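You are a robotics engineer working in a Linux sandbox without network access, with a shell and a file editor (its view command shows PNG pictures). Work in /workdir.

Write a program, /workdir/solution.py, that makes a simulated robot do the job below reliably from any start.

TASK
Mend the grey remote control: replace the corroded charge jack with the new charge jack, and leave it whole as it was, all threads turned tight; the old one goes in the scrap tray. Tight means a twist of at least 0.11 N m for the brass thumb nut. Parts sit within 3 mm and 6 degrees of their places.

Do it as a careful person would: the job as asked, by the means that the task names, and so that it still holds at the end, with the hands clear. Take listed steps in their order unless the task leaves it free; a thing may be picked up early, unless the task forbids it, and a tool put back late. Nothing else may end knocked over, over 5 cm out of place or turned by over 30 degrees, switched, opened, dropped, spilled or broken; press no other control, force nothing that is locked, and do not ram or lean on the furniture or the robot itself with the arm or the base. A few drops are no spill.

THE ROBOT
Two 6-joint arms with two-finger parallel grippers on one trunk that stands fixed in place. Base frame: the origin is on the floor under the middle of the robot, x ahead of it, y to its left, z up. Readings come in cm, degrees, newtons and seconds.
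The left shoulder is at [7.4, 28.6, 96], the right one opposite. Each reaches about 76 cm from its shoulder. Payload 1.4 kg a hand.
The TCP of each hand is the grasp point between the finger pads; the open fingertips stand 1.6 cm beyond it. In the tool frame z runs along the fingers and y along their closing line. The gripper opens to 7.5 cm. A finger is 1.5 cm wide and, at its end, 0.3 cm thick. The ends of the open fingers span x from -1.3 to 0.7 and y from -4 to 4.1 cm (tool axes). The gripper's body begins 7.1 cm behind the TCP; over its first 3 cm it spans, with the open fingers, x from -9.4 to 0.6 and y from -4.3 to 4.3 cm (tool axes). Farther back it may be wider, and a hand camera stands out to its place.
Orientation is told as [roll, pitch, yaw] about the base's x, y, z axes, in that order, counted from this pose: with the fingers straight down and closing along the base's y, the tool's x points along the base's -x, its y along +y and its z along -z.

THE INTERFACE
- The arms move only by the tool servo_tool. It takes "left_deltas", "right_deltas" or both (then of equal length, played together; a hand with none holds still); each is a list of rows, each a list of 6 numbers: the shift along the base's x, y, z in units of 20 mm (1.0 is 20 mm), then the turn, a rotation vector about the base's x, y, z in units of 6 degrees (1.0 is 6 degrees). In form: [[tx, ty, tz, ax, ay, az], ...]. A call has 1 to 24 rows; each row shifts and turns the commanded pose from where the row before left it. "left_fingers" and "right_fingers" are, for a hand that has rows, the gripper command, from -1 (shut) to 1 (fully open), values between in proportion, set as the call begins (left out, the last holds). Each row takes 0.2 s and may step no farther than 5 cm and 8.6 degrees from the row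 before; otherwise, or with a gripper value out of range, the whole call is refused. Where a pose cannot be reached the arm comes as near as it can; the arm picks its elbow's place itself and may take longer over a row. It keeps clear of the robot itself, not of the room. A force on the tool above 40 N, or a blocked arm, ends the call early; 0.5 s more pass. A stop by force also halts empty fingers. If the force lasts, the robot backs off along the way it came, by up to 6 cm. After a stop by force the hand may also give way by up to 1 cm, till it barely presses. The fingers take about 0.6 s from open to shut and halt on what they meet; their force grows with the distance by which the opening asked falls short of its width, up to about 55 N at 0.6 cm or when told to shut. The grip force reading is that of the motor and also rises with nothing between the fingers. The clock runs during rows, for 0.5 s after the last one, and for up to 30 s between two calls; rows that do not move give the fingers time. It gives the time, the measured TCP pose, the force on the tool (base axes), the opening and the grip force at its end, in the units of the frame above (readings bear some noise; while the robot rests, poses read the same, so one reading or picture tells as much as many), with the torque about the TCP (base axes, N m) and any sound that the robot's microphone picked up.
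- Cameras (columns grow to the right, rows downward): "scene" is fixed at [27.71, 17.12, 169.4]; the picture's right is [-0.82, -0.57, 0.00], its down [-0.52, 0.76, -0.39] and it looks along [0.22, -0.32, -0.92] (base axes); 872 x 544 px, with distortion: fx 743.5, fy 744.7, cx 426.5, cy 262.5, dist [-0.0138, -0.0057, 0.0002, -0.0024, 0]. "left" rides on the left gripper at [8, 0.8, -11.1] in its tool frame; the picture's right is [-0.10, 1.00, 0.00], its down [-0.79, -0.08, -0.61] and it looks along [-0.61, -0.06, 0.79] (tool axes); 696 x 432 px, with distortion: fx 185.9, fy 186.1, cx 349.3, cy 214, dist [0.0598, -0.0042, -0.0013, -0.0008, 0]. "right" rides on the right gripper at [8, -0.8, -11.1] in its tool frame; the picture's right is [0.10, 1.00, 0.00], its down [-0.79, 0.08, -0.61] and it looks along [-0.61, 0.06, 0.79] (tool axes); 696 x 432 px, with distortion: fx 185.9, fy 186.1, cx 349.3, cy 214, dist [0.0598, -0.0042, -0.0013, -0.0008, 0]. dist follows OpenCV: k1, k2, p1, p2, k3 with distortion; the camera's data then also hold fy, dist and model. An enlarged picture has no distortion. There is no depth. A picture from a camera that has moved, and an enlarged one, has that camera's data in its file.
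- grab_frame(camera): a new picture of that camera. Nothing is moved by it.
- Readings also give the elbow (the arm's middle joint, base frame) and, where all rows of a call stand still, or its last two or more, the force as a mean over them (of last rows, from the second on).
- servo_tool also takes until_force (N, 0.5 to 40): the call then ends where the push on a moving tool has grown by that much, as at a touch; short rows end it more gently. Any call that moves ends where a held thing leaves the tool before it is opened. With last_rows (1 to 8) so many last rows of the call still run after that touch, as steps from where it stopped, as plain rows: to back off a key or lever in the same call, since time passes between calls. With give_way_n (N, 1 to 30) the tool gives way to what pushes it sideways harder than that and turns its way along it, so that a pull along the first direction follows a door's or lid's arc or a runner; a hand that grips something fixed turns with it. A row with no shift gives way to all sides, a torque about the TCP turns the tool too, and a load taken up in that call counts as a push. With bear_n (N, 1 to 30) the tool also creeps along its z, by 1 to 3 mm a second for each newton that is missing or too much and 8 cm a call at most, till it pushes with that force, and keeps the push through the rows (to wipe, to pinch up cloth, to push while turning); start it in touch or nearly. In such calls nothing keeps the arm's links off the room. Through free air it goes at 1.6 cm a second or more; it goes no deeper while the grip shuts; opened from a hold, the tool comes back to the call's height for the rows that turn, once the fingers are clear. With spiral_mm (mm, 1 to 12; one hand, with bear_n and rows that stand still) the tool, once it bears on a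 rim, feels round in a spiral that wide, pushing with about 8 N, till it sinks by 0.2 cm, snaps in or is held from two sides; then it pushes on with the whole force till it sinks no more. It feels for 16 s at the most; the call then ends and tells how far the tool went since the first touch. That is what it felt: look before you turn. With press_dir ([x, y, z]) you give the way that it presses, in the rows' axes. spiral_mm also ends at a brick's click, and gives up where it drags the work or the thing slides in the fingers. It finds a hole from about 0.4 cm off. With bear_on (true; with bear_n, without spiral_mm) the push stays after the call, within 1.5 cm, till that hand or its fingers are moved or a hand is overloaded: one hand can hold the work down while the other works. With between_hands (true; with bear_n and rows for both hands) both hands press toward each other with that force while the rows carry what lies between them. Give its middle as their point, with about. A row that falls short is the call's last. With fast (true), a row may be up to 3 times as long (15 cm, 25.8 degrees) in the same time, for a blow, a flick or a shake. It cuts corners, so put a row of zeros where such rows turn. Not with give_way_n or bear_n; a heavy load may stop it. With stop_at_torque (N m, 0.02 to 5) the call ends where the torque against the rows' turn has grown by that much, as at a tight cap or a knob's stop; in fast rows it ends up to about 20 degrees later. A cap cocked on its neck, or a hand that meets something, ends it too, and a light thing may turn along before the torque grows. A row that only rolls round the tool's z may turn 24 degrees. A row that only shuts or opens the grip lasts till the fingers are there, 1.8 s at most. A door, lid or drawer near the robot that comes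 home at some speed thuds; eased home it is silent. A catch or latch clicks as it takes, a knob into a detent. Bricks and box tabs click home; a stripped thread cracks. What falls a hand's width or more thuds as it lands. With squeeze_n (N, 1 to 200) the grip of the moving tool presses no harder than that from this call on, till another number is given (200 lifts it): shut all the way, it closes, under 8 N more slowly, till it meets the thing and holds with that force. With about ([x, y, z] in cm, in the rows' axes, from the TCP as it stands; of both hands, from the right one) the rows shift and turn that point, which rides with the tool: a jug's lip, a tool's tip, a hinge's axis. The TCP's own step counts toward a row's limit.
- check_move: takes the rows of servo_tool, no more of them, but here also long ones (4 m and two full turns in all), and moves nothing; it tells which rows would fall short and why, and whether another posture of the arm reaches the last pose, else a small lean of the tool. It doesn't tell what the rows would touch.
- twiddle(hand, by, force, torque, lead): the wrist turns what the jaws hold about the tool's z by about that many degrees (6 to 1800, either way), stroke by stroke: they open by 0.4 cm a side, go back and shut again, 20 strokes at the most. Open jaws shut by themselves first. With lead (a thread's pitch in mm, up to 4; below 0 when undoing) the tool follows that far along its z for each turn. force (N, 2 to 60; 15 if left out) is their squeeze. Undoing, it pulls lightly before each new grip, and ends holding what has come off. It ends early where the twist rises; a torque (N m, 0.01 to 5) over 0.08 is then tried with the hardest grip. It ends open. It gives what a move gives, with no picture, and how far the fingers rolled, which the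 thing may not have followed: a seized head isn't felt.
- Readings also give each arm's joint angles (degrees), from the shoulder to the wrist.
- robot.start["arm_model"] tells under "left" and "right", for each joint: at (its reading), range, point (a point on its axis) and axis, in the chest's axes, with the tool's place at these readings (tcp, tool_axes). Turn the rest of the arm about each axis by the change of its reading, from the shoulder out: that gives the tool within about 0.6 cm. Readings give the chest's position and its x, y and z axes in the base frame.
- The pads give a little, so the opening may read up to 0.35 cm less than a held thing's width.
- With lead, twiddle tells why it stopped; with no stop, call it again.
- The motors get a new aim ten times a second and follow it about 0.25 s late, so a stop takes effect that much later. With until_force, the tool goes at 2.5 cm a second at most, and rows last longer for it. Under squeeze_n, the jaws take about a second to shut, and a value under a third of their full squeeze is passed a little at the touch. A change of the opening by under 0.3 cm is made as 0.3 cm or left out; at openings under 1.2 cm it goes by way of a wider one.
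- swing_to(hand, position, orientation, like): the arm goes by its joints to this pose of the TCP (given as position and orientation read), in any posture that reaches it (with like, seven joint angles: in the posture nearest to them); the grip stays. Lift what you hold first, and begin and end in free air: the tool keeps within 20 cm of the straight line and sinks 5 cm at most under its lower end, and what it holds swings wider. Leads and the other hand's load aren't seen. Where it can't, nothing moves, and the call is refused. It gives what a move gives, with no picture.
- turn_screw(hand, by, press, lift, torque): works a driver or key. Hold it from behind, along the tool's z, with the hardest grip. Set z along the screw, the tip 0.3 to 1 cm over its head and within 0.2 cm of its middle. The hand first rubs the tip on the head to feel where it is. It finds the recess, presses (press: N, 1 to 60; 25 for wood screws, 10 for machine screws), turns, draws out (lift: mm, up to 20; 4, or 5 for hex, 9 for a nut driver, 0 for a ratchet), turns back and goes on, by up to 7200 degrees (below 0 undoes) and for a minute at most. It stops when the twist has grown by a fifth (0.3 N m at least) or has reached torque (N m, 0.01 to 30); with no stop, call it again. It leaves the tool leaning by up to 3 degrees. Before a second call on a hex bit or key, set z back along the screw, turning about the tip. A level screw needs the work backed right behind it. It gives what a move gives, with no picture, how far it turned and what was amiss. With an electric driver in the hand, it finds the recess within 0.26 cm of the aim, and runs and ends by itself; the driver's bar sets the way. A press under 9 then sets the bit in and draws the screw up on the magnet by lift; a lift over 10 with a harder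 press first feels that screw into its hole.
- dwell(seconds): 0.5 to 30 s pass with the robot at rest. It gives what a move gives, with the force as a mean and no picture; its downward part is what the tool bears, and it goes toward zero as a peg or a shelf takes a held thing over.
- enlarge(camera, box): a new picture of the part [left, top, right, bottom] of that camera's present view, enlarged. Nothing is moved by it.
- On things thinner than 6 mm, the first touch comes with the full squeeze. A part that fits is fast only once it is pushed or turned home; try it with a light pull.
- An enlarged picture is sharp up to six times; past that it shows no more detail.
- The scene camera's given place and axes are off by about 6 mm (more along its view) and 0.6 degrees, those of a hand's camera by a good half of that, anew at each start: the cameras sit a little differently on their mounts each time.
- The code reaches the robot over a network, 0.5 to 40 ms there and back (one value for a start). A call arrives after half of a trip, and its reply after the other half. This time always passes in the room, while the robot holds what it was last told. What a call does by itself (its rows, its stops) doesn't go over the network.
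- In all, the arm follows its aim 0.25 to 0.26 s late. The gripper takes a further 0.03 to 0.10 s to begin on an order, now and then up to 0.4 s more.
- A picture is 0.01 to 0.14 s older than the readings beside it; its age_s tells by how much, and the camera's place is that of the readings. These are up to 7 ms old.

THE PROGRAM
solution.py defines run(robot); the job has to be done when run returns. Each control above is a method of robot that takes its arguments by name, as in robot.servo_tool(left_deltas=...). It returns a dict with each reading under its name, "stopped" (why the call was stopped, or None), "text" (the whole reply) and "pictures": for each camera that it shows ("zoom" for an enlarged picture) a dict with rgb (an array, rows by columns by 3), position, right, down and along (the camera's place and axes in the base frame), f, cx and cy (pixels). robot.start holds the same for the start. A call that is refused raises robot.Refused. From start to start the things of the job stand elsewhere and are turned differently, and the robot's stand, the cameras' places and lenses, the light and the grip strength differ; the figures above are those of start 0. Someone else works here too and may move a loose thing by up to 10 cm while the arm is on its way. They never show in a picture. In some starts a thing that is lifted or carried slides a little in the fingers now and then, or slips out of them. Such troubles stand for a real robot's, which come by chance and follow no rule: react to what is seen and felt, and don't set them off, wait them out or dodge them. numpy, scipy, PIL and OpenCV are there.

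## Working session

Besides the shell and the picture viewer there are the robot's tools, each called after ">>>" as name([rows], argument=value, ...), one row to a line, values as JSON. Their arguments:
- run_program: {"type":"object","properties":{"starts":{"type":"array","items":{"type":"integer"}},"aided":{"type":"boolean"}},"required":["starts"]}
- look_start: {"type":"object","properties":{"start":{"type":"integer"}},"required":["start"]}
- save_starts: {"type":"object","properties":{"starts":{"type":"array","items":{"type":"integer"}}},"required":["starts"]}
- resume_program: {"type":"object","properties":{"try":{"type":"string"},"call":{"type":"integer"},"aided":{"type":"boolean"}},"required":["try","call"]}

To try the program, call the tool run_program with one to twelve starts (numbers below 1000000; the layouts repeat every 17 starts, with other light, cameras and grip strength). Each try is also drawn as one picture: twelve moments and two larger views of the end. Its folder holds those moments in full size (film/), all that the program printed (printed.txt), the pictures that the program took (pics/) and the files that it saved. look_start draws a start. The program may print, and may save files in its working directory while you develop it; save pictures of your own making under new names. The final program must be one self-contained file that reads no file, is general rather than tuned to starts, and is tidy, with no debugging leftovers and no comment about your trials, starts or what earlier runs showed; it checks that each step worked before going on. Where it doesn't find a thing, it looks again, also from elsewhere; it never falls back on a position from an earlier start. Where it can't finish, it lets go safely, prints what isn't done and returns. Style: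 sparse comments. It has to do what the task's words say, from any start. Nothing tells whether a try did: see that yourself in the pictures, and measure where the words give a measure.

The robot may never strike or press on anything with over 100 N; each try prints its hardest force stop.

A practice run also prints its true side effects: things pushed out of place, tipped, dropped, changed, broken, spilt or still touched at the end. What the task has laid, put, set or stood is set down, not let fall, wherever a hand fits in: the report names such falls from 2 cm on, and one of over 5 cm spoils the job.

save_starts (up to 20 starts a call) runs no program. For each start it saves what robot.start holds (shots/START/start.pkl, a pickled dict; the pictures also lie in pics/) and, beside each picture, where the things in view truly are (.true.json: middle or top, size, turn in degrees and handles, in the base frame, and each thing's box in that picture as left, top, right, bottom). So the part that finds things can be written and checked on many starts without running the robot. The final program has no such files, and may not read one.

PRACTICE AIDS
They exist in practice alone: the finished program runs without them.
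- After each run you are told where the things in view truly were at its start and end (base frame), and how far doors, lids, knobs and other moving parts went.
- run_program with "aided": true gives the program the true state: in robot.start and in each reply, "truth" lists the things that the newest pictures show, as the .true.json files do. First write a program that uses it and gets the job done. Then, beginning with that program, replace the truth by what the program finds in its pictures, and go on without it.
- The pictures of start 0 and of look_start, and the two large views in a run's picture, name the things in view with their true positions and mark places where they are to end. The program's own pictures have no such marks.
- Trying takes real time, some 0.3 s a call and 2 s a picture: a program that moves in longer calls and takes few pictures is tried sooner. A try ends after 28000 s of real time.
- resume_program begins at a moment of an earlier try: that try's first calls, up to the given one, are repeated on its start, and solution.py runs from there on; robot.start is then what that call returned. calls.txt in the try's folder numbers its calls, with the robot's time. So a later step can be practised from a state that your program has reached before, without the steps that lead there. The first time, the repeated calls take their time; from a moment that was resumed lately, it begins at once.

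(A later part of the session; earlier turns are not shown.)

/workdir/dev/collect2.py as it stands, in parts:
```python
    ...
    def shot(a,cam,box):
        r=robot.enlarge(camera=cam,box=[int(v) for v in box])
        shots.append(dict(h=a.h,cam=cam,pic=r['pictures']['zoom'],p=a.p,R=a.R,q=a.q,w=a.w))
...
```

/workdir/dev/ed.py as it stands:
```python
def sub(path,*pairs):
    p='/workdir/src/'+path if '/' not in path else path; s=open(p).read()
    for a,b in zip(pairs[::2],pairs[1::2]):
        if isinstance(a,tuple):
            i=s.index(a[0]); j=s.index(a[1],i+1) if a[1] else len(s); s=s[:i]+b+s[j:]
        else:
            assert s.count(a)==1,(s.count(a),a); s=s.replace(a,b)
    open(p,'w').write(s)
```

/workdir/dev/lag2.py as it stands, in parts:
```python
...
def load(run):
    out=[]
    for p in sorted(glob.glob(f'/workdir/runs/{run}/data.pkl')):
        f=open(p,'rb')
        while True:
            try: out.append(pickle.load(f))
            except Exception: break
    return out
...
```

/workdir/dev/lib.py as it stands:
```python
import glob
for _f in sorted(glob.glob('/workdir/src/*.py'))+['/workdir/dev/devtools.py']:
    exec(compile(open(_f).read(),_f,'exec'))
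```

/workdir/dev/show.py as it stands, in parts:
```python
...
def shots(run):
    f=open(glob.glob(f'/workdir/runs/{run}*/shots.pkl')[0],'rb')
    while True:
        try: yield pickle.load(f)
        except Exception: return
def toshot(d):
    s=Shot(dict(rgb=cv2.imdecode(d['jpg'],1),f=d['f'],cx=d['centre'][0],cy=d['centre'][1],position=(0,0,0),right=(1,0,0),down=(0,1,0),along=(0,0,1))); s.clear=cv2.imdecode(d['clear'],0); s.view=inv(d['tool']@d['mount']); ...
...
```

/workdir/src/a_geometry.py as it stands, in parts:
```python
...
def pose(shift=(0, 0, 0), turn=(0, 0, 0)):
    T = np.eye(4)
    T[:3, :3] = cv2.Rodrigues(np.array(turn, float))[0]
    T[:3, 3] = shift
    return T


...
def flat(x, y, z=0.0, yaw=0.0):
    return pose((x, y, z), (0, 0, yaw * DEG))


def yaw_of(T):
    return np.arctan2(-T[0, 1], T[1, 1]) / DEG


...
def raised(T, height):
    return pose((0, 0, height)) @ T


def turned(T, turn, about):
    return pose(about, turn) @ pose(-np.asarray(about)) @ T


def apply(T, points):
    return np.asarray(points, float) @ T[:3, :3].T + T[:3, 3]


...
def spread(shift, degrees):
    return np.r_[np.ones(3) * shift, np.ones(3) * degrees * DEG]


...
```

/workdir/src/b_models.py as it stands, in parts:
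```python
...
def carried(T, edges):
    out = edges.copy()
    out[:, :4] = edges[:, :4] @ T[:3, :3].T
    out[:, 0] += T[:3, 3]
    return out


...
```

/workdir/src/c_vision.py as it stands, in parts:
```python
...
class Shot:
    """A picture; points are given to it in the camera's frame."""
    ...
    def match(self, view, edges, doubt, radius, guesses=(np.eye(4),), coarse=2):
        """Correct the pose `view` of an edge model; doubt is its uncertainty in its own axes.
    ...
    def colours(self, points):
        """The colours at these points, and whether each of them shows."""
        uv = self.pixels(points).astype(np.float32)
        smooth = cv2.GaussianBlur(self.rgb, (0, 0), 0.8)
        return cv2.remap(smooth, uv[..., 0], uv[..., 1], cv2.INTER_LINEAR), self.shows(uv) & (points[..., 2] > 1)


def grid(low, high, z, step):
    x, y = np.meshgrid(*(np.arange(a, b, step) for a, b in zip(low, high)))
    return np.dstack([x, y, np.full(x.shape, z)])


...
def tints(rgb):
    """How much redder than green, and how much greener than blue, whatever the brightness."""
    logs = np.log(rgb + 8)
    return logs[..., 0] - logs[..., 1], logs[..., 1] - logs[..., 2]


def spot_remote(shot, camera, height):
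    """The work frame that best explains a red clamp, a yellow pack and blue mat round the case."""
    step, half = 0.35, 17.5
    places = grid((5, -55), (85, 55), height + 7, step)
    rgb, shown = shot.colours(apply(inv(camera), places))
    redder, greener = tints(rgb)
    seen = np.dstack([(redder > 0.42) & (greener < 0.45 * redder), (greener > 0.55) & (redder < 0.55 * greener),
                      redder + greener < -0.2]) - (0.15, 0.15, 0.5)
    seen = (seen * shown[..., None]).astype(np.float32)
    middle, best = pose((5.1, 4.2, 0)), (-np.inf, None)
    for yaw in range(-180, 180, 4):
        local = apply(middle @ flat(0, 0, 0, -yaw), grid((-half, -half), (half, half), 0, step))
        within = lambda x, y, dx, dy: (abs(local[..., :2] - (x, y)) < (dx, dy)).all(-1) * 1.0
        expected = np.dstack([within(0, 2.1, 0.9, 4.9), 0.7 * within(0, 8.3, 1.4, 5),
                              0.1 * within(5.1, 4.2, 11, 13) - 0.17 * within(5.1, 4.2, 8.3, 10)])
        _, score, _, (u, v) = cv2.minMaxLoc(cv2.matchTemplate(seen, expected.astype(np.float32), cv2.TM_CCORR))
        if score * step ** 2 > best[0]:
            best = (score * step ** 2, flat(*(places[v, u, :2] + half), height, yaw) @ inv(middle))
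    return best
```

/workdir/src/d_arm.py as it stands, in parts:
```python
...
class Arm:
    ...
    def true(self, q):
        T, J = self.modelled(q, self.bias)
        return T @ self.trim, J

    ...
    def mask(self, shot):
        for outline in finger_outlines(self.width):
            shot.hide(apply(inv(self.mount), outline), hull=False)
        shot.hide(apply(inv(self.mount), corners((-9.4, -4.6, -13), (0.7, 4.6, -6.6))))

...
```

```bash
cd /workdir && for s in 4 10 12 15 6 7 8 11; do echo == $s; awk '/===== 1/{exit} 1' runs/041_start$s/log.txt | grep -E "spot|fix" | cut -c1-70 | head -12; done;  awk '$1>=32 && $1<=56' runs/041_start15/log.txt | grep -vE "anchor|nudge" | cut -c1-100; ls runs/041_start3/pics | grep -E "right.png|left.png" | head -3;  ls runs/041_start9/pics | grep -E "right.png" | head -3; python - <<'EOF'
import cv2,glob,numpy as np
ims=[cv2.imread(sorted(glob.glob(f'/workdir/runs/041_start{s}/pics/*_{h}.png'))[1]) for s,h in ((3,'right'),(9,'right'),(10,'left'),(15,'right'))]
cv2.imwrite('/tmp/k.png',np.vstack([np.hstack(ims[:2]),np.hstack(ims[2:])]))
EOF
```

```text
== 4
5 l spot 25.89 [48.13 -16.47 75.20 0.00 0.00 8.00]
6 l fix [-1.25 0.37 -0.57 4.50 -0.05 4.89] 0.88 405
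16 r spot 18.02 [52.78 11.14 75.20 0.00 0.00 -92.00]
17 r fix [1.47 10.34 7.70 -4.59 -0.74 6.96] 0.18 83
18 r fix [0.39 -7.27 4.82 1.77 14.41 0.59] 0.19 85
21 r spot 15.67 [55.22 21.70 75.20 0.00 0.00 -88.00]
22 r fix [1.62 3.37 2.08 -7.05 8.48 2.73] 0.16 76
23 r fix [1.69 3.33 2.13 -7.24 8.17 2.56] 0.15 68
26 r spot 20.30 [48.83 -19.57 75.20 0.00 0.00 12.00]
30 r spot 15.75 [46.45 -17.20 75.20 0.00 0.00 0.00]
31 r fix [-1.25 -0.69 0.61 -3.61 -0.40 -2.85] 0.62 205
== 10
5 l spot 22.59 [40.81 -18.60 75.20 0.00 0.00 4.00]
11 l fix [-1.22 -1.09 1.47 -0.82 2.64 2.78] 0.53 244
37 r spot 18.20 [52.77 14.70 75.20 0.00 0.00 -88.00]
38 r fix [0.13 -7.63 3.37 -0.50 9.81 -11.85] 0.20 54
39 r fix [1.01 -8.96 1.27 0.70 8.46 -10.93] 0.19 53
42 r spot 18.08 [43.58 -19.62 75.20 0.00 0.00 8.00]
43 r fix [-1.72 0.87 -0.53 -1.36 -1.05 2.42] 0.44 79
44 r fix [-1.83 0.84 -0.43 -1.30 -1.15 2.46] 0.44 79
48 r spot 15.14 [41.27 -23.83 75.20 0.00 0.00 -4.00]
49 r fix [-1.85 0.44 -1.03 1.28 -2.40 -6.26] 0.40 134
50 r fix [-1.86 0.41 -0.98 1.11 -2.36 -6.24] 0.43 143
53 r spot 15.20 [41.51 -20.70 75.20 0.00 0.00 4.00]
== 12
5 l spot 26.96 [40.81 -10.55 75.20 0.00 0.00 4.00]
6 l fix [-2.62 -0.03 -0.00 1.38 1.03 6.91] 0.87 393
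17 r spot 20.80 [53.12 18.20 75.20 0.00 0.00 -88.00]
18 r fix [-0.07 7.90 5.24 -4.52 -0.70 6.37] 0.19 87
19 r fix [-0.51 7.28 4.68 -4.36 0.30 4.60] 0.17 77
22 r spot 18.69 [54.53 27.24 75.20 0.00 0.00 -92.00]
23 r fix [1.86 2.88 1.52 -7.03 7.98 0.92] 0.19 88
24 r fix [1.91 2.91 1.49 -6.89 7.79 0.85] 0.20 91
27 r spot 21.27 [42.18 -9.47 75.20 0.00 0.00 8.00]
28 r fix [-2.59 1.53 -0.59 -0.66 -3.70 7.26] 0.47 72
29 r fix [-2.55 1.02 -0.31 -1.73 -5.39 6.49] 0.44 67
33 r spot 9.45 [40.85 -11.60 75.20 0.00 0.00 0.00]
== 15
5 l spot 30.45 [37.35 -15.80 75.20 0.00 0.00 0.00]
6 l fix [0.71 -0.02 -0.58 -0.36 -1.80 -1.66] 0.91 420
17 r spot 20.40 [41.92 11.20 75.20 0.00 0.00 -88.00]
18 r fix [0.83 -4.80 3.57 -0.77 10.56 -9.54] 0.22 74
19 r fix [0.78 -4.76 3.65 -0.82 10.65 -9.59] 0.20 66
22 r spot 18.65 [45.44 21.73 75.20 0.00 0.00 -84.00]
23 r fix [-1.69 -2.71 -2.40 3.81 0.77 -0.90] 0.23 87
24 r fix [-1.69 -2.75 -2.46 3.72 0.90 -0.86] 0.24 89
27 r spot 23.10 [40.08 -20.67 75.20 0.00 0.00 8.00]
28 r fix [0.73 1.94 -2.53 -0.94 0.63 0.76] 0.71 93
== 6
5 l spot 29.11 [32.10 -10.55 75.20 0.00 0.00 0.00]
6 l fix [0.54 0.08 -0.25 0.42 -0.98 -0.92] 0.88 397
17 r spot 22.05 [30.07 -10.18 75.20 0.00 0.00 -4.00]
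18 r fix [-1.83 0.13 -0.19 -1.50 0.04 -6.43] 0.84 381
== 7
5 l spot 28.74 [42.56 -23.15 75.20 0.00 0.00 4.00]
8 l fix [-0.67 0.76 -2.03 4.00 -1.77 4.81] 0.84 390
20 r spot 24.09 [41.20 -21.05 75.20 0.00 0.00 0.00]
21 r fix [-0.71 0.49 -0.32 0.92 1.37 -1.53] 0.86 397
== 8
5 l spot 29.22 [46.80 -16.15 75.20 0.00 0.00 0.00]
6 l fix [-0.15 -0.50 -0.74 1.11 -3.84 3.92] 0.87 400
18 r spot 29.31 [47.15 -15.10 75.20 0.00 0.00 0.00]
19 r fix [0.54 0.36 -0.67 0.91 -2.43 0.28] 0.88 406
== 11
5 l spot 28.03 [42.91 -14.75 75.20 0.00 0.00 4.00]
6 l fix [-0.43 -0.74 -0.37 -1.00 -2.64 2.41] 0.88 391
17 r spot 27.29 [42.25 -14.75 75.20 0.00 0.00 0.00]
18 r fix [-0.08 -0.22 -0.20 -1.23 0.20 -1.56] 0.94 421
32 r fingers [0.24 0.03 -0.27 0.15 0.11 -0.13] 0.92 112
35 r travel [-0.09 0.01 0.13 0.12 0.24 -0.03] 
36 r fix [0.35 -0.51 0.38 0.16 0.75 1.64] 0.13 49
37 r fix [0.96 -2.43 3.30 3.33 6.32 -4.47] 0.28 110
41 r fix [0.60 -0.38 0.91 -0.01 2.30 1.82] 0.21 79
42 r fix [1.16 -2.22 3.25 3.77 6.19 -5.21] 0.29 114
43 r go [-0.27 -0.06 -0.12 0.04 0.52 0.02] 
44 r fix [0.40 0.30 0.69 -0.20 0.13 0.48] 0.17 65
45 r fix [1.29 -2.91 2.49 2.33 8.05 -6.92] 0.28 103
47 r grip 0.00 38.80 
48 r grip 3.01 0.10 
52 r fix [0.43 0.29 0.66 0.22 0.52 0.27] 0.15 55
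53 r fix [1.43 -2.83 2.48 2.55 7.74 -6.86] 0.25 94
55 r grip 0.00 38.20 
56 r grip 3.01 0.10 
000_left.png
000_right.png
007_left.png
000_right.png
022_right.png
046_right.png
```

View /tmp/k.png

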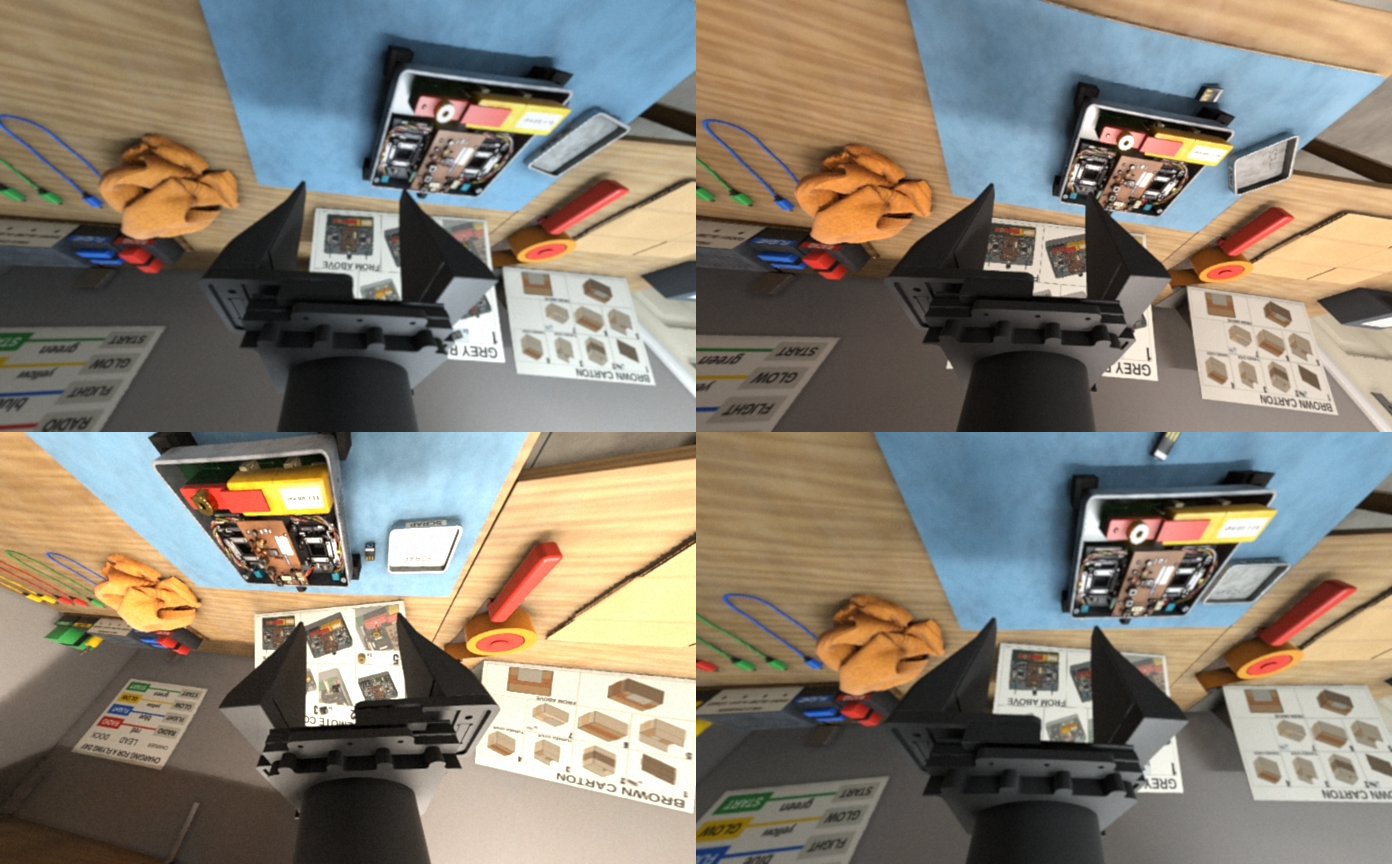

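>>> save_starts(starts=[100,101,102,103,104,105,106,107,108,109,110,111,112,113,114,115,116,117,118,119])

```text
shots/100: start.pkl, pics/000_scene.true.json, pics/000_right.true.json, pics/000_left.true.json
shots/101: start.pkl, pics/000_scene.true.json, pics/000_right.true.json, pics/000_left.true.json
shots/102: start.pkl, pics/000_scene.true.json, pics/000_right.true.json, pics/000_left.true.json
shots/103: start.pkl, pics/000_scene.true.json, pics/000_right.true.json, pics/000_left.true.json
shots/104: start.pkl, pics/000_scene.true.json, pics/000_right.true.json, pics/000_left.true.json
shots/105: start.pkl, pics/000_scene.true.json, pics/000_right.true.json, pics/000_left.true.json
shots/106: start.pkl, pics/000_scene.true.json, pics/000_right.true.json, pics/000_left.true.json
shots/107: start.pkl, pics/000_scene.true.json, pics/000_right.true.json, pics/000_left.true.json
shots/108: start.pkl, pics/000_scene.true.json, pics/000_right.true.json, pics/000_left.true.json
shots/109: start.pkl, pics/000_scene.true.json, pics/000_right.true.json, pics/000_left.true.json
shots/110: start.pkl, pics/000_scene.true.json, pics/000_right.true.json, pics/000_left.true.json
shots/111: start.pkl, pics/000_scene.true.json, pics/000_right.true.json, pics/000_left.true.json
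shots/112: start.pkl, pics/000_scene.true.json, pics/000_right.true.json, pics/000_left.true.json
shots/113: start.pkl, pics/000_scene.true.json, pics/000_right.true.json, pics/000_left.true.json
shots/114: start.pkl, pics/000_scene.true.json, pics/000_right.true.json, pics/000_left.true.json
shots/115: start.pkl, pics/000_scene.true.json, pics/000_right.true.json, pics/000_left.true.json
shots/116: start.pkl, pics/000_scene.true.json, pics/000_right.true.json, pics/000_left.true.json
shots/117: start.pkl, pics/000_scene.true.json, pics/000_right.true.json, pics/000_left.true.json
shots/118: start.pkl, pics/000_scene.true.json, pics/000_right.true.json, pics/000_left.true.json
shots/119: start.pkl, pics/000_scene.true.json, pics/000_right.true.json, pics/000_left.true.json
```

```bash
cd /workdir && ls shots | tr '\n' ' '; awk '$1>=4 && $1<=33' runs/041_start10/log.txt | grep -vE "anchor|nudge" | cut -c1-100; python dev/show.py 041_start10,041_start15 "(n in (11,44,50) and f<1e9 and tag=='fix' and share<.56 and share>.4) or (n in (28,37) and tag=='fix')" 3 .75
```

```text
0 1 10 100 101 102 103 104 105 106 107 108 109 11 110 111 112 113 114 115 116 117 118 119 12 13 14 15 16 2 3 4 5 6 7 8 9 4 l travel [0.47 -0.35 0.04 11.22 14.06 0.35] 
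5 l spot 22.59 [40.81 -18.60 75.20 0.00 0.00 4.00]
6 l moving [-0.07 -0.04 0.00 -0.00 -0.08 0.00]
8 l moving [-0.07 -0.04 0.00 -0.00 -0.08 0.00]
10 l moving [-0.07 -0.04 0.00 -0.00 -0.08 0.00]
11 l fix [-1.22 -1.09 1.47 -0.82 2.64 2.78] 0.53 244
12 l moving [-0.07 -0.04 0.00 -0.00 -0.08 0.00]
14 l moving [-0.07 -0.04 0.00 -0.00 -0.08 0.00]
16 l moving [-0.07 -0.04 0.00 -0.00 -0.08 0.00]
18 l moving [-0.07 -0.04 0.00 -0.00 -0.08 0.00]
20 l moving [-0.07 -0.04 0.00 -0.00 -0.08 0.00]
22 l moving [-0.07 -0.04 0.00 -0.00 -0.08 0.00]
23 l sight new jack [10.72 15.99 -0.31 0.25 0.19 87.90] 0.86 1.00 T(10.40 16.27 0.00 y89 t0)
24 l moving [-0.07 -0.04 0.00 -0.00 -0.08 0.00]
26 l moving [-0.07 -0.04 0.00 -0.00 -0.08 0.00]
28 l moving [-0.07 -0.04 0.00 -0.00 -0.08 0.00]
29 l sight scrap tray [10.60 23.36 -0.38 -0.50 -1.61 178.57] 0.82 1.00 T(10.10 23.67 -0.00 y-0 t0)
31 l travel [-0.16 0.07 -0.04 0.15 0.11 -0.38] 
32 l fingers [0.24 0.05 0.48 -0.02 0.21 -0.07] 0.96 121
5 [11, 44, 50, 28, 37]
```

View /tmp/k.png

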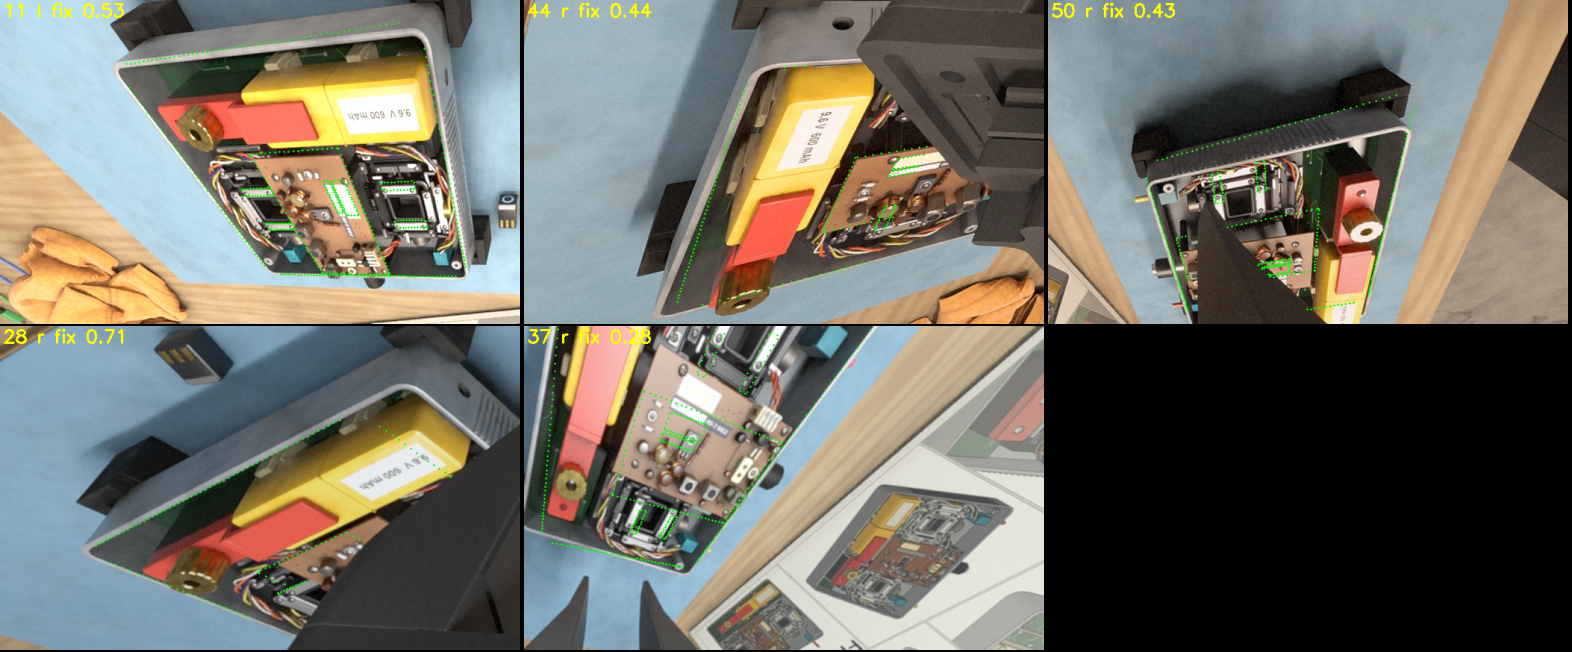

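```bash
cd /workdir && cat > dev/spottest.py <<'EOF'
import sys,json,os,glob,time; sys.path.insert(0,'/workdir/dev'); os.chdir('/tmp')
from lib import *
class Rb: truth={}
def W(s):
    for c in ('scene','left','right'):
        for t in json.load(open(f'/workdir/shots/{s%17}/pics/000_{c}.true.json'))['things']:
            if t['name']=='grey remote control': return np.array(t['centre'][:2])-(6,4.17)
def res(sh,s):
    sc,w=spot_remote(sh,75.2); e=norm(w[:2,3]-W(s)); return sc,e,yaw_of(w)
def f(r): return '%5.1f%s'%(r[0],' ok' if r[1]<6 and abs(r[2])<17 else ' XX')
good=[];bad=[];best=[]
for s in sorted(map(int,os.listdir('/workdir/shots'))):
    st=pickle.load(open(f'/workdir/shots/{s}/start.pkl','rb')); r=Rb(); r.start=st; out=[]
    for c in ('scene','left','right'):
        sh=Shot(st['pictures'][c])
        if c!='scene': Arm(r,c).mask(sh)
        out.append(res(sh,s)); (good if f(out[-1]).endswith('ok') else bad).append(round(out[-1][0]))
    best.append(f(max(out)))
print('best',best); print('good',sorted(good)); print('bad',sorted(bad))
o=[]
for d in sorted(glob.glob('/workdir/runs/041_start*')+glob.glob('/workdir/runs/031_start*')):
    s=int(d.split('start')[1]); st=pickle.load(open(f'/workdir/shots/{s}/start.pkl','rb')); r=Rb(); r.start=st
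    for h in ('left','right'):
        p=sorted(glob.glob(f'{d}/pics/*_{h}.png'))[1]; j=json.load(open(p[:-3]+'json')); j['rgb']=cv2.imread(p)[...,::-1]; sh=Shot(j); Arm(r,h).mask(sh); o.append(f(res(sh,s)))
print(o)
EOF
cat > /tmp/e8.py <<'EOF'
import sys; sys.path.insert(0,'/workdir/dev')
from ed import sub
sub('c_vision.py',('def spot_remote',''),
'''def spot_remote(shot, height):
    """The work frame that best explains a red clamp, a yellow pack and a dark case on the blue mat."""
    step, half = 0.35, 17.5
    places = grid((5, -55), (85, 55), height + 7, step)
    rgb, shown = shot.colours(apply(inv(shot.given), places))
    (redder, greener), light = tints(rgb), rgb.max(-1) / np.percentile(shot.rgb.max(-1), 80)
    seen = np.dstack([(redder > 0.3) & (greener < 0.45 * redder), (greener > 0.5) & (redder < 0.45 * greener),
                      (redder + greener < -0.2) & (light > 0.3), light < 0.45]) - (0.15, 0.15, 0.5, 0.35)
    seen = (seen * shown[..., None]).astype(np.float32)
    middle, best = pose((5.1, 4.2, 0)), (-np.inf, None)
    for yaw in range(-180, 180, 4):
        local = apply(middle @ flat(0, 0, 0, -yaw), grid((-half, -half), (half, half), 0, step))
        within = lambda x, y, dx, dy: (abs(local[..., :2] - (x, y)) < (dx, dy)).all(-1) * 1.0
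        expected = np.dstack([within(0, 2.1, 0.9, 4.9), 0.7 * within(0, 8.3, 1.4, 5),
                              0.2 * within(5.1, 4.2, 11, 13) - 0.27 * within(5.1, 4.2, 8.3, 10),
                              0.15 * within(7.2, 4.2, 5.2, 9)])
        _, score, _, (u, v) = cv2.minMaxLoc(cv2.matchTemplate(seen, expected.astype(np.float32), cv2.TM_CCORR))
        if score * step ** 2 > best[0]:
            best = (score * step ** 2, flat(*(places[v, u, :2] + half), height, yaw) @ inv(middle))
    return best
''')
EOF
python /tmp/e8.py; time python dev/spottest.py
```

```text
best [' 29.3 ok', ' 42.4 ok', ' 42.7 ok', ' 40.7 ok', ' 35.0 ok', ' 30.1 ok', ' 36.7 ok', ' 29.9 ok', ' 25.3 ok', ' 25.7 XX', ' 28.9 ok', ' 27.2 ok', ' 25.3 XX', ' 30.9 ok', ' 43.2 ok', ' 37.3 ok', ' 40.5 ok', ' 23.2 ok', ' 26.4 ok', ' 39.2 ok', ' 41.1 ok', ' 33.6 ok', ' 27.4 ok', ' 39.2 ok', ' 32.8 ok', ' 41.2 ok', ' 27.4 ok', ' 33.9 ok', ' 25.3 XX', ' 33.9 ok', ' 37.2 ok', ' 29.6 ok', ' 33.4 ok', ' 41.2 ok', ' 34.6 ok', ' 42.3 ok', ' 28.7 ok']
good [15, 16, 18, 19, 19, 19, 20, 20, 20, 20, 20, 20, 20, 22, 22, 23, 23, 23, 24, 24, 24, 25, 25, 25, 26, 26, 26, 26, 27, 27, 27, 28, 29, 29, 29, 29, 29, 29, 30, 30, 30, 30, 31, 31, 31, 32, 32, 33, 33, 33, 33, 33, 33, 34, 34, 34, 34, 35, 35, 35, 35, 37, 37, 37, 39, 39, 40, 41, 41, 41, 41, 41, 42, 42, 43, 43]
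bad [10, 13, 13, 14, 16, 17, 17, 17, 18, 18, 19, 19, 19, 20, 21, 21, 21, 21, 22, 22, 22, 22, 22, 22, 22, 24, 24, 24, 25, 25, 25, 25, 25, 26, 27]
[' 35.5 ok', ' 36.7 ok', ' 47.0 ok', ' 32.0 ok', ' 33.3 ok', ' 21.1 ok', ' 23.1 ok', ' 10.9 ok', ' 39.7 ok', ' 31.1 ok', ' 33.4 ok', ' 23.2 ok', ' 43.4 ok', ' 23.8 ok', ' 40.3 ok', ' 31.4 ok', ' 32.7 ok', ' 19.0 ok', ' 40.4 ok', ' 31.7 ok', ' 35.0 ok', ' 28.0 ok', ' 37.2 ok', ' 35.1 ok', ' 32.6 ok', ' 26.9 ok']
real	1m49.556s
user	1m49.411s
sys	0m0.239s
```

```bash
cd /workdir && cat > /tmp/e8.py <<'EOF'
import sys; sys.path.insert(0,'/workdir/dev')
from ed import sub
sub('c_vision.py',('def spot_remote',''),
'''def spot_remote(shot, height):
    """The work frame that best explains a red clamp, a yellow pack and a dark case on the blue mat."""
    step, half = 0.35, 17.5
    places = grid((5, -55), (85, 55), height + 7, step)
    rgb, shown = shot.colours(apply(inv(shot.given), places))
    (redder, greener), light = tints(rgb), rgb.max(-1) / np.percentile(shot.rgb.max(-1), 80)
    signs = [(redder > 0.3) & (greener < 0.45 * redder) & (light > 0.3),
             (greener > 0.5) & (redder < 0.45 * greener) & (light > 0.3),
             (redder + greener < -0.15) & (light > 0.25), light < 0.5]
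    middle, best = pose((5.1, 4.2, 0)), (-np.inf, None)
    for yaw in range(-180, 180, 4):
        local = apply(middle @ flat(0, 0, 0, -yaw), grid((-half, -half), (half, half), 0, step))
        within = lambda x, y, dx, dy: (abs(local[..., :2] - (x, y)) < (dx, dy)).all(-1) * np.float32(1)
        areas = (within(0, 2.1, 0.9, 4.9), within(0, 8.3, 1.4, 5),
                 within(5.1, 4.2, 12, 14) - within(5.1, 4.2, 8.5, 10.5), within(7.2, 4.2, 5.2, 9))
        score = np.prod([cv2.matchTemplate(np.float32(np.where(shown, sign, 0.1)), area / area.sum(), cv2.TM_CCORR)
                         + 0.02 for sign, area in zip(signs, areas)], axis=0)
        v, u = np.unravel_index(score.argmax(), score.shape)
        if score.max() ** 0.25 > best[0]:
            best = (score.max() ** 0.25, flat(*(places[v, u, :2] + half), height, yaw) @ inv(middle))
    return best
''')
EOF
python /tmp/e8.py; sed -i 's/return sc,e,yaw_of(w)/return 100*sc,e,yaw_of(w)/' dev/spottest.py; time python dev/spottest.py
```

```text
best [' 44.3 ok', ' 59.2 ok', ' 55.4 ok', ' 60.8 ok', ' 51.6 ok', ' 40.4 ok', ' 54.5 ok', ' 45.5 XX', ' 50.2 ok', ' 44.8 ok', ' 54.3 ok', ' 56.0 ok', ' 44.0 ok', ' 53.8 ok', ' 53.3 ok', ' 57.3 ok', ' 57.8 ok', ' 52.1 ok', ' 46.9 ok', ' 61.6 ok', ' 58.8 ok', ' 54.1 ok', ' 44.4 ok', ' 57.5 ok', ' 56.6 ok', ' 58.7 ok', ' 46.8 XX', ' 55.1 ok', ' 49.5 ok', ' 55.9 ok', ' 55.7 ok', ' 53.4 ok', ' 56.3 ok', ' 57.3 ok', ' 57.3 ok', ' 63.2 ok', ' 54.4 ok']
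good [25, 26, 28, 28, 28, 30, 32, 34, 34, 35, 35, 35, 35, 36, 37, 38, 38, 38, 38, 39, 39, 40, 40, 40, 40, 41, 41, 41, 42, 42, 42, 42, 43, 43, 43, 44, 44, 44, 44, 44, 44, 45, 45, 45, 46, 47, 47, 47, 47, 48, 48, 48, 49, 49, 49, 50, 50, 50, 51, 51, 51, 51, 52, 52, 52, 52, 53, 53, 53, 54, 54, 54, 54, 54, 54, 54, 55, 55, 55, 55, 56, 56, 56, 56, 56, 57, 57, 57, 57, 58, 58, 58, 58, 59, 59, 59, 61, 62, 63]
bad [25, 26, 26, 26, 27, 27, 29, 29, 30, 37, 45, 47]
[' 57.4 ok', ' 54.1 ok', ' 63.3 ok', ' 51.3 ok', ' 55.1 ok', ' 33.5 XX', ' 47.7 ok', ' 49.0 ok', ' 59.5 ok', ' 51.2 ok', ' 55.8 ok', ' 37.9 ok', ' 61.6 ok', ' 47.7 ok', ' 59.1 ok', ' 49.9 ok', ' 55.7 ok', ' 40.4 ok', ' 59.9 ok', ' 50.2 ok', ' 56.6 ok', ' 47.4 ok', ' 58.0 ok', ' 55.1 ok', ' 54.6 ok', ' 48.9 ok']
real	0m53.712s
user	0m53.638s
sys	0m0.240s
```

```bash
cd /workdir && sed -i "s/else ' XX')/else ' XX %.0f y%.0f'%r[1:])/; s/append(round(out\[-1\]\[0\]))/append(round(out[-1][0]) if f(out[-1]).endswith('ok') else f(out[-1])+c)/; s/print('good',sorted(good)); //; s/print('best',best)/print('best',[b for b in best if 'X' in b])/; s/^print(o)/print([b for b in o if 'X' in b])/" dev/spottest.py; python dev/spottest.py
```

```text
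best [' 45.5 XX 6 y-0', ' 46.8 XX 6 y4']
bad [' 24.8 XX 10 y-180left', ' 25.7 XX 13 y160left', ' 26.3 XX 10 y-180left', ' 26.4 XX 10 y-60left', ' 26.6 XX 6 y172left', ' 26.9 XX 11 y160left', ' 28.7 XX 7 y176left', ' 29.3 XX 7 y176left', ' 30.0 XX 6 y172right', ' 37.3 XX 2 y24scene', ' 45.5 XX 6 y-0left', ' 46.8 XX 6 y4left']
[' 33.5 XX 34 y-80']
```

```bash
cd /workdir && cat > /tmp/t.py <<'EOF'
import sys; sys.path.insert(0,'/workdir/dev')
from show import *
import time
for run,ns in (('041_start10',(11,44,50)),('041_start12',(29,)),('041_start4',(31,)),('041_start15',(28,37,45))):
  for d in shots(run):
    if d['n'] in ns and d['tag']=='fix':
        s=toshot(d); view=inv(d['mount']); edges=carried(inv(d['tool']),REMOTE_EDGES); D,share,count=d['last']['r']; o=[share]; t0=time.time()
        for k in range(2):
            mid=apply(D,edges[:,0].mean(0))
            g=[raised(turned(D,(a*DEG,b*DEG,0),mid),z) for a in (-5,0,5) for b in (-5,0,5) for z in (-.7,0,.7)]
            D,share,count=s.match(view,edges,spread(2,4),0.06*s.f,g); o.append(share)
        print(run,d['n'],np.array(o),count,gap(np.eye(4),D)/spread(1,1),'%.1fs'%(time.time()-t0))
EOF
python /tmp/t.py; cat runs/041_*/log.txt runs/040*/log.txt | awk '$3=="fix"{s=$(NF-1); c=$NF; if(s>0.5){k=int(c/30)*30; h[k]++}} END{for(k in h) print k,h[k]}' | sort -n | tr '\n' ';'; grep -E " fix " runs/041_start{6,7,8,10,11,12}/log.txt | awk '$(NF-1)>0.5 && $NF<130' | cut -c10-110 | head -40
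```

```text
041_start10 11 [0.528 0.864 0.864] 399 [-2.054 -1.017  2.046 -0.091  4.547  3.467] 0.2s
041_start10 44 [0.441 0.732 0.761] 137 [-2.662  2.04   0.109  0.143 -1.4    5.157] 0.2s
041_start10 50 [0.427 0.57  0.82 ] 237 [-3.983  0.644 -0.002 -2.244 -0.897 -6.042] 0.2s
041_start12 29 [0.438 0.894 0.888] 143 [-3.544  1.538  0.227  0.663 -4.045  8.798] 0.2s
041_start4 31 [0.617 0.814 0.814] 275 [-1.746 -0.791  0.529 -4.163  2.582 -2.921] 0.2s
041_start15 28 [0.71  0.718 0.718] 94 [ 0.73   1.948 -2.527 -0.93   0.62   0.765] 0.2s
041_start15 37 [0.276 0.405 0.468] 178 [ 3.05  -2.762  2.39   3.881 -0.358  0.521] 0.2s
041_start15 45 [0.277 0.326 0.326] 117 [ 1.849 -3.35   2.437 -0.5    8.279 -6.843] 0.2s
60 2;90 9;120 18;150 35;180 51;210 73;240 103;270 151;300 183;330 138;360 10;390 17;420 2;start6/log.txt:211 l fix [-0.03 -0.08 -0.07 0.04 -0.01 0.10] 0.64 106
start6/log.txt:291 l fix [0.06 -0.10 0.11 0.31 -0.07 0.02] 0.70 123
start7/log.txt:549 l fix [-0.31 0.30 0.06 -0.43 -0.19 -0.24] 0.52 97
start8/log.txt:311 l fix [0.44 0.38 -0.43 -0.64 0.15 -0.21] 0.87 106
start8/log.txt:553 l fix [0.21 0.36 -0.14 0.06 0.16 0.24] 0.64 97
start10/log.txt:480 l fix [0.11 -0.33 -0.43 0.00 -0.25 -0.10] 0.58 95
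start11/log.txt:232 l fix [0.05 -0.04 -0.07 0.12 -0.09 0.02] 0.64 116
start12/log.txt:253 l fix [0.52 -0.29 -0.13 0.54 0.17 0.46] 0.53 80
```

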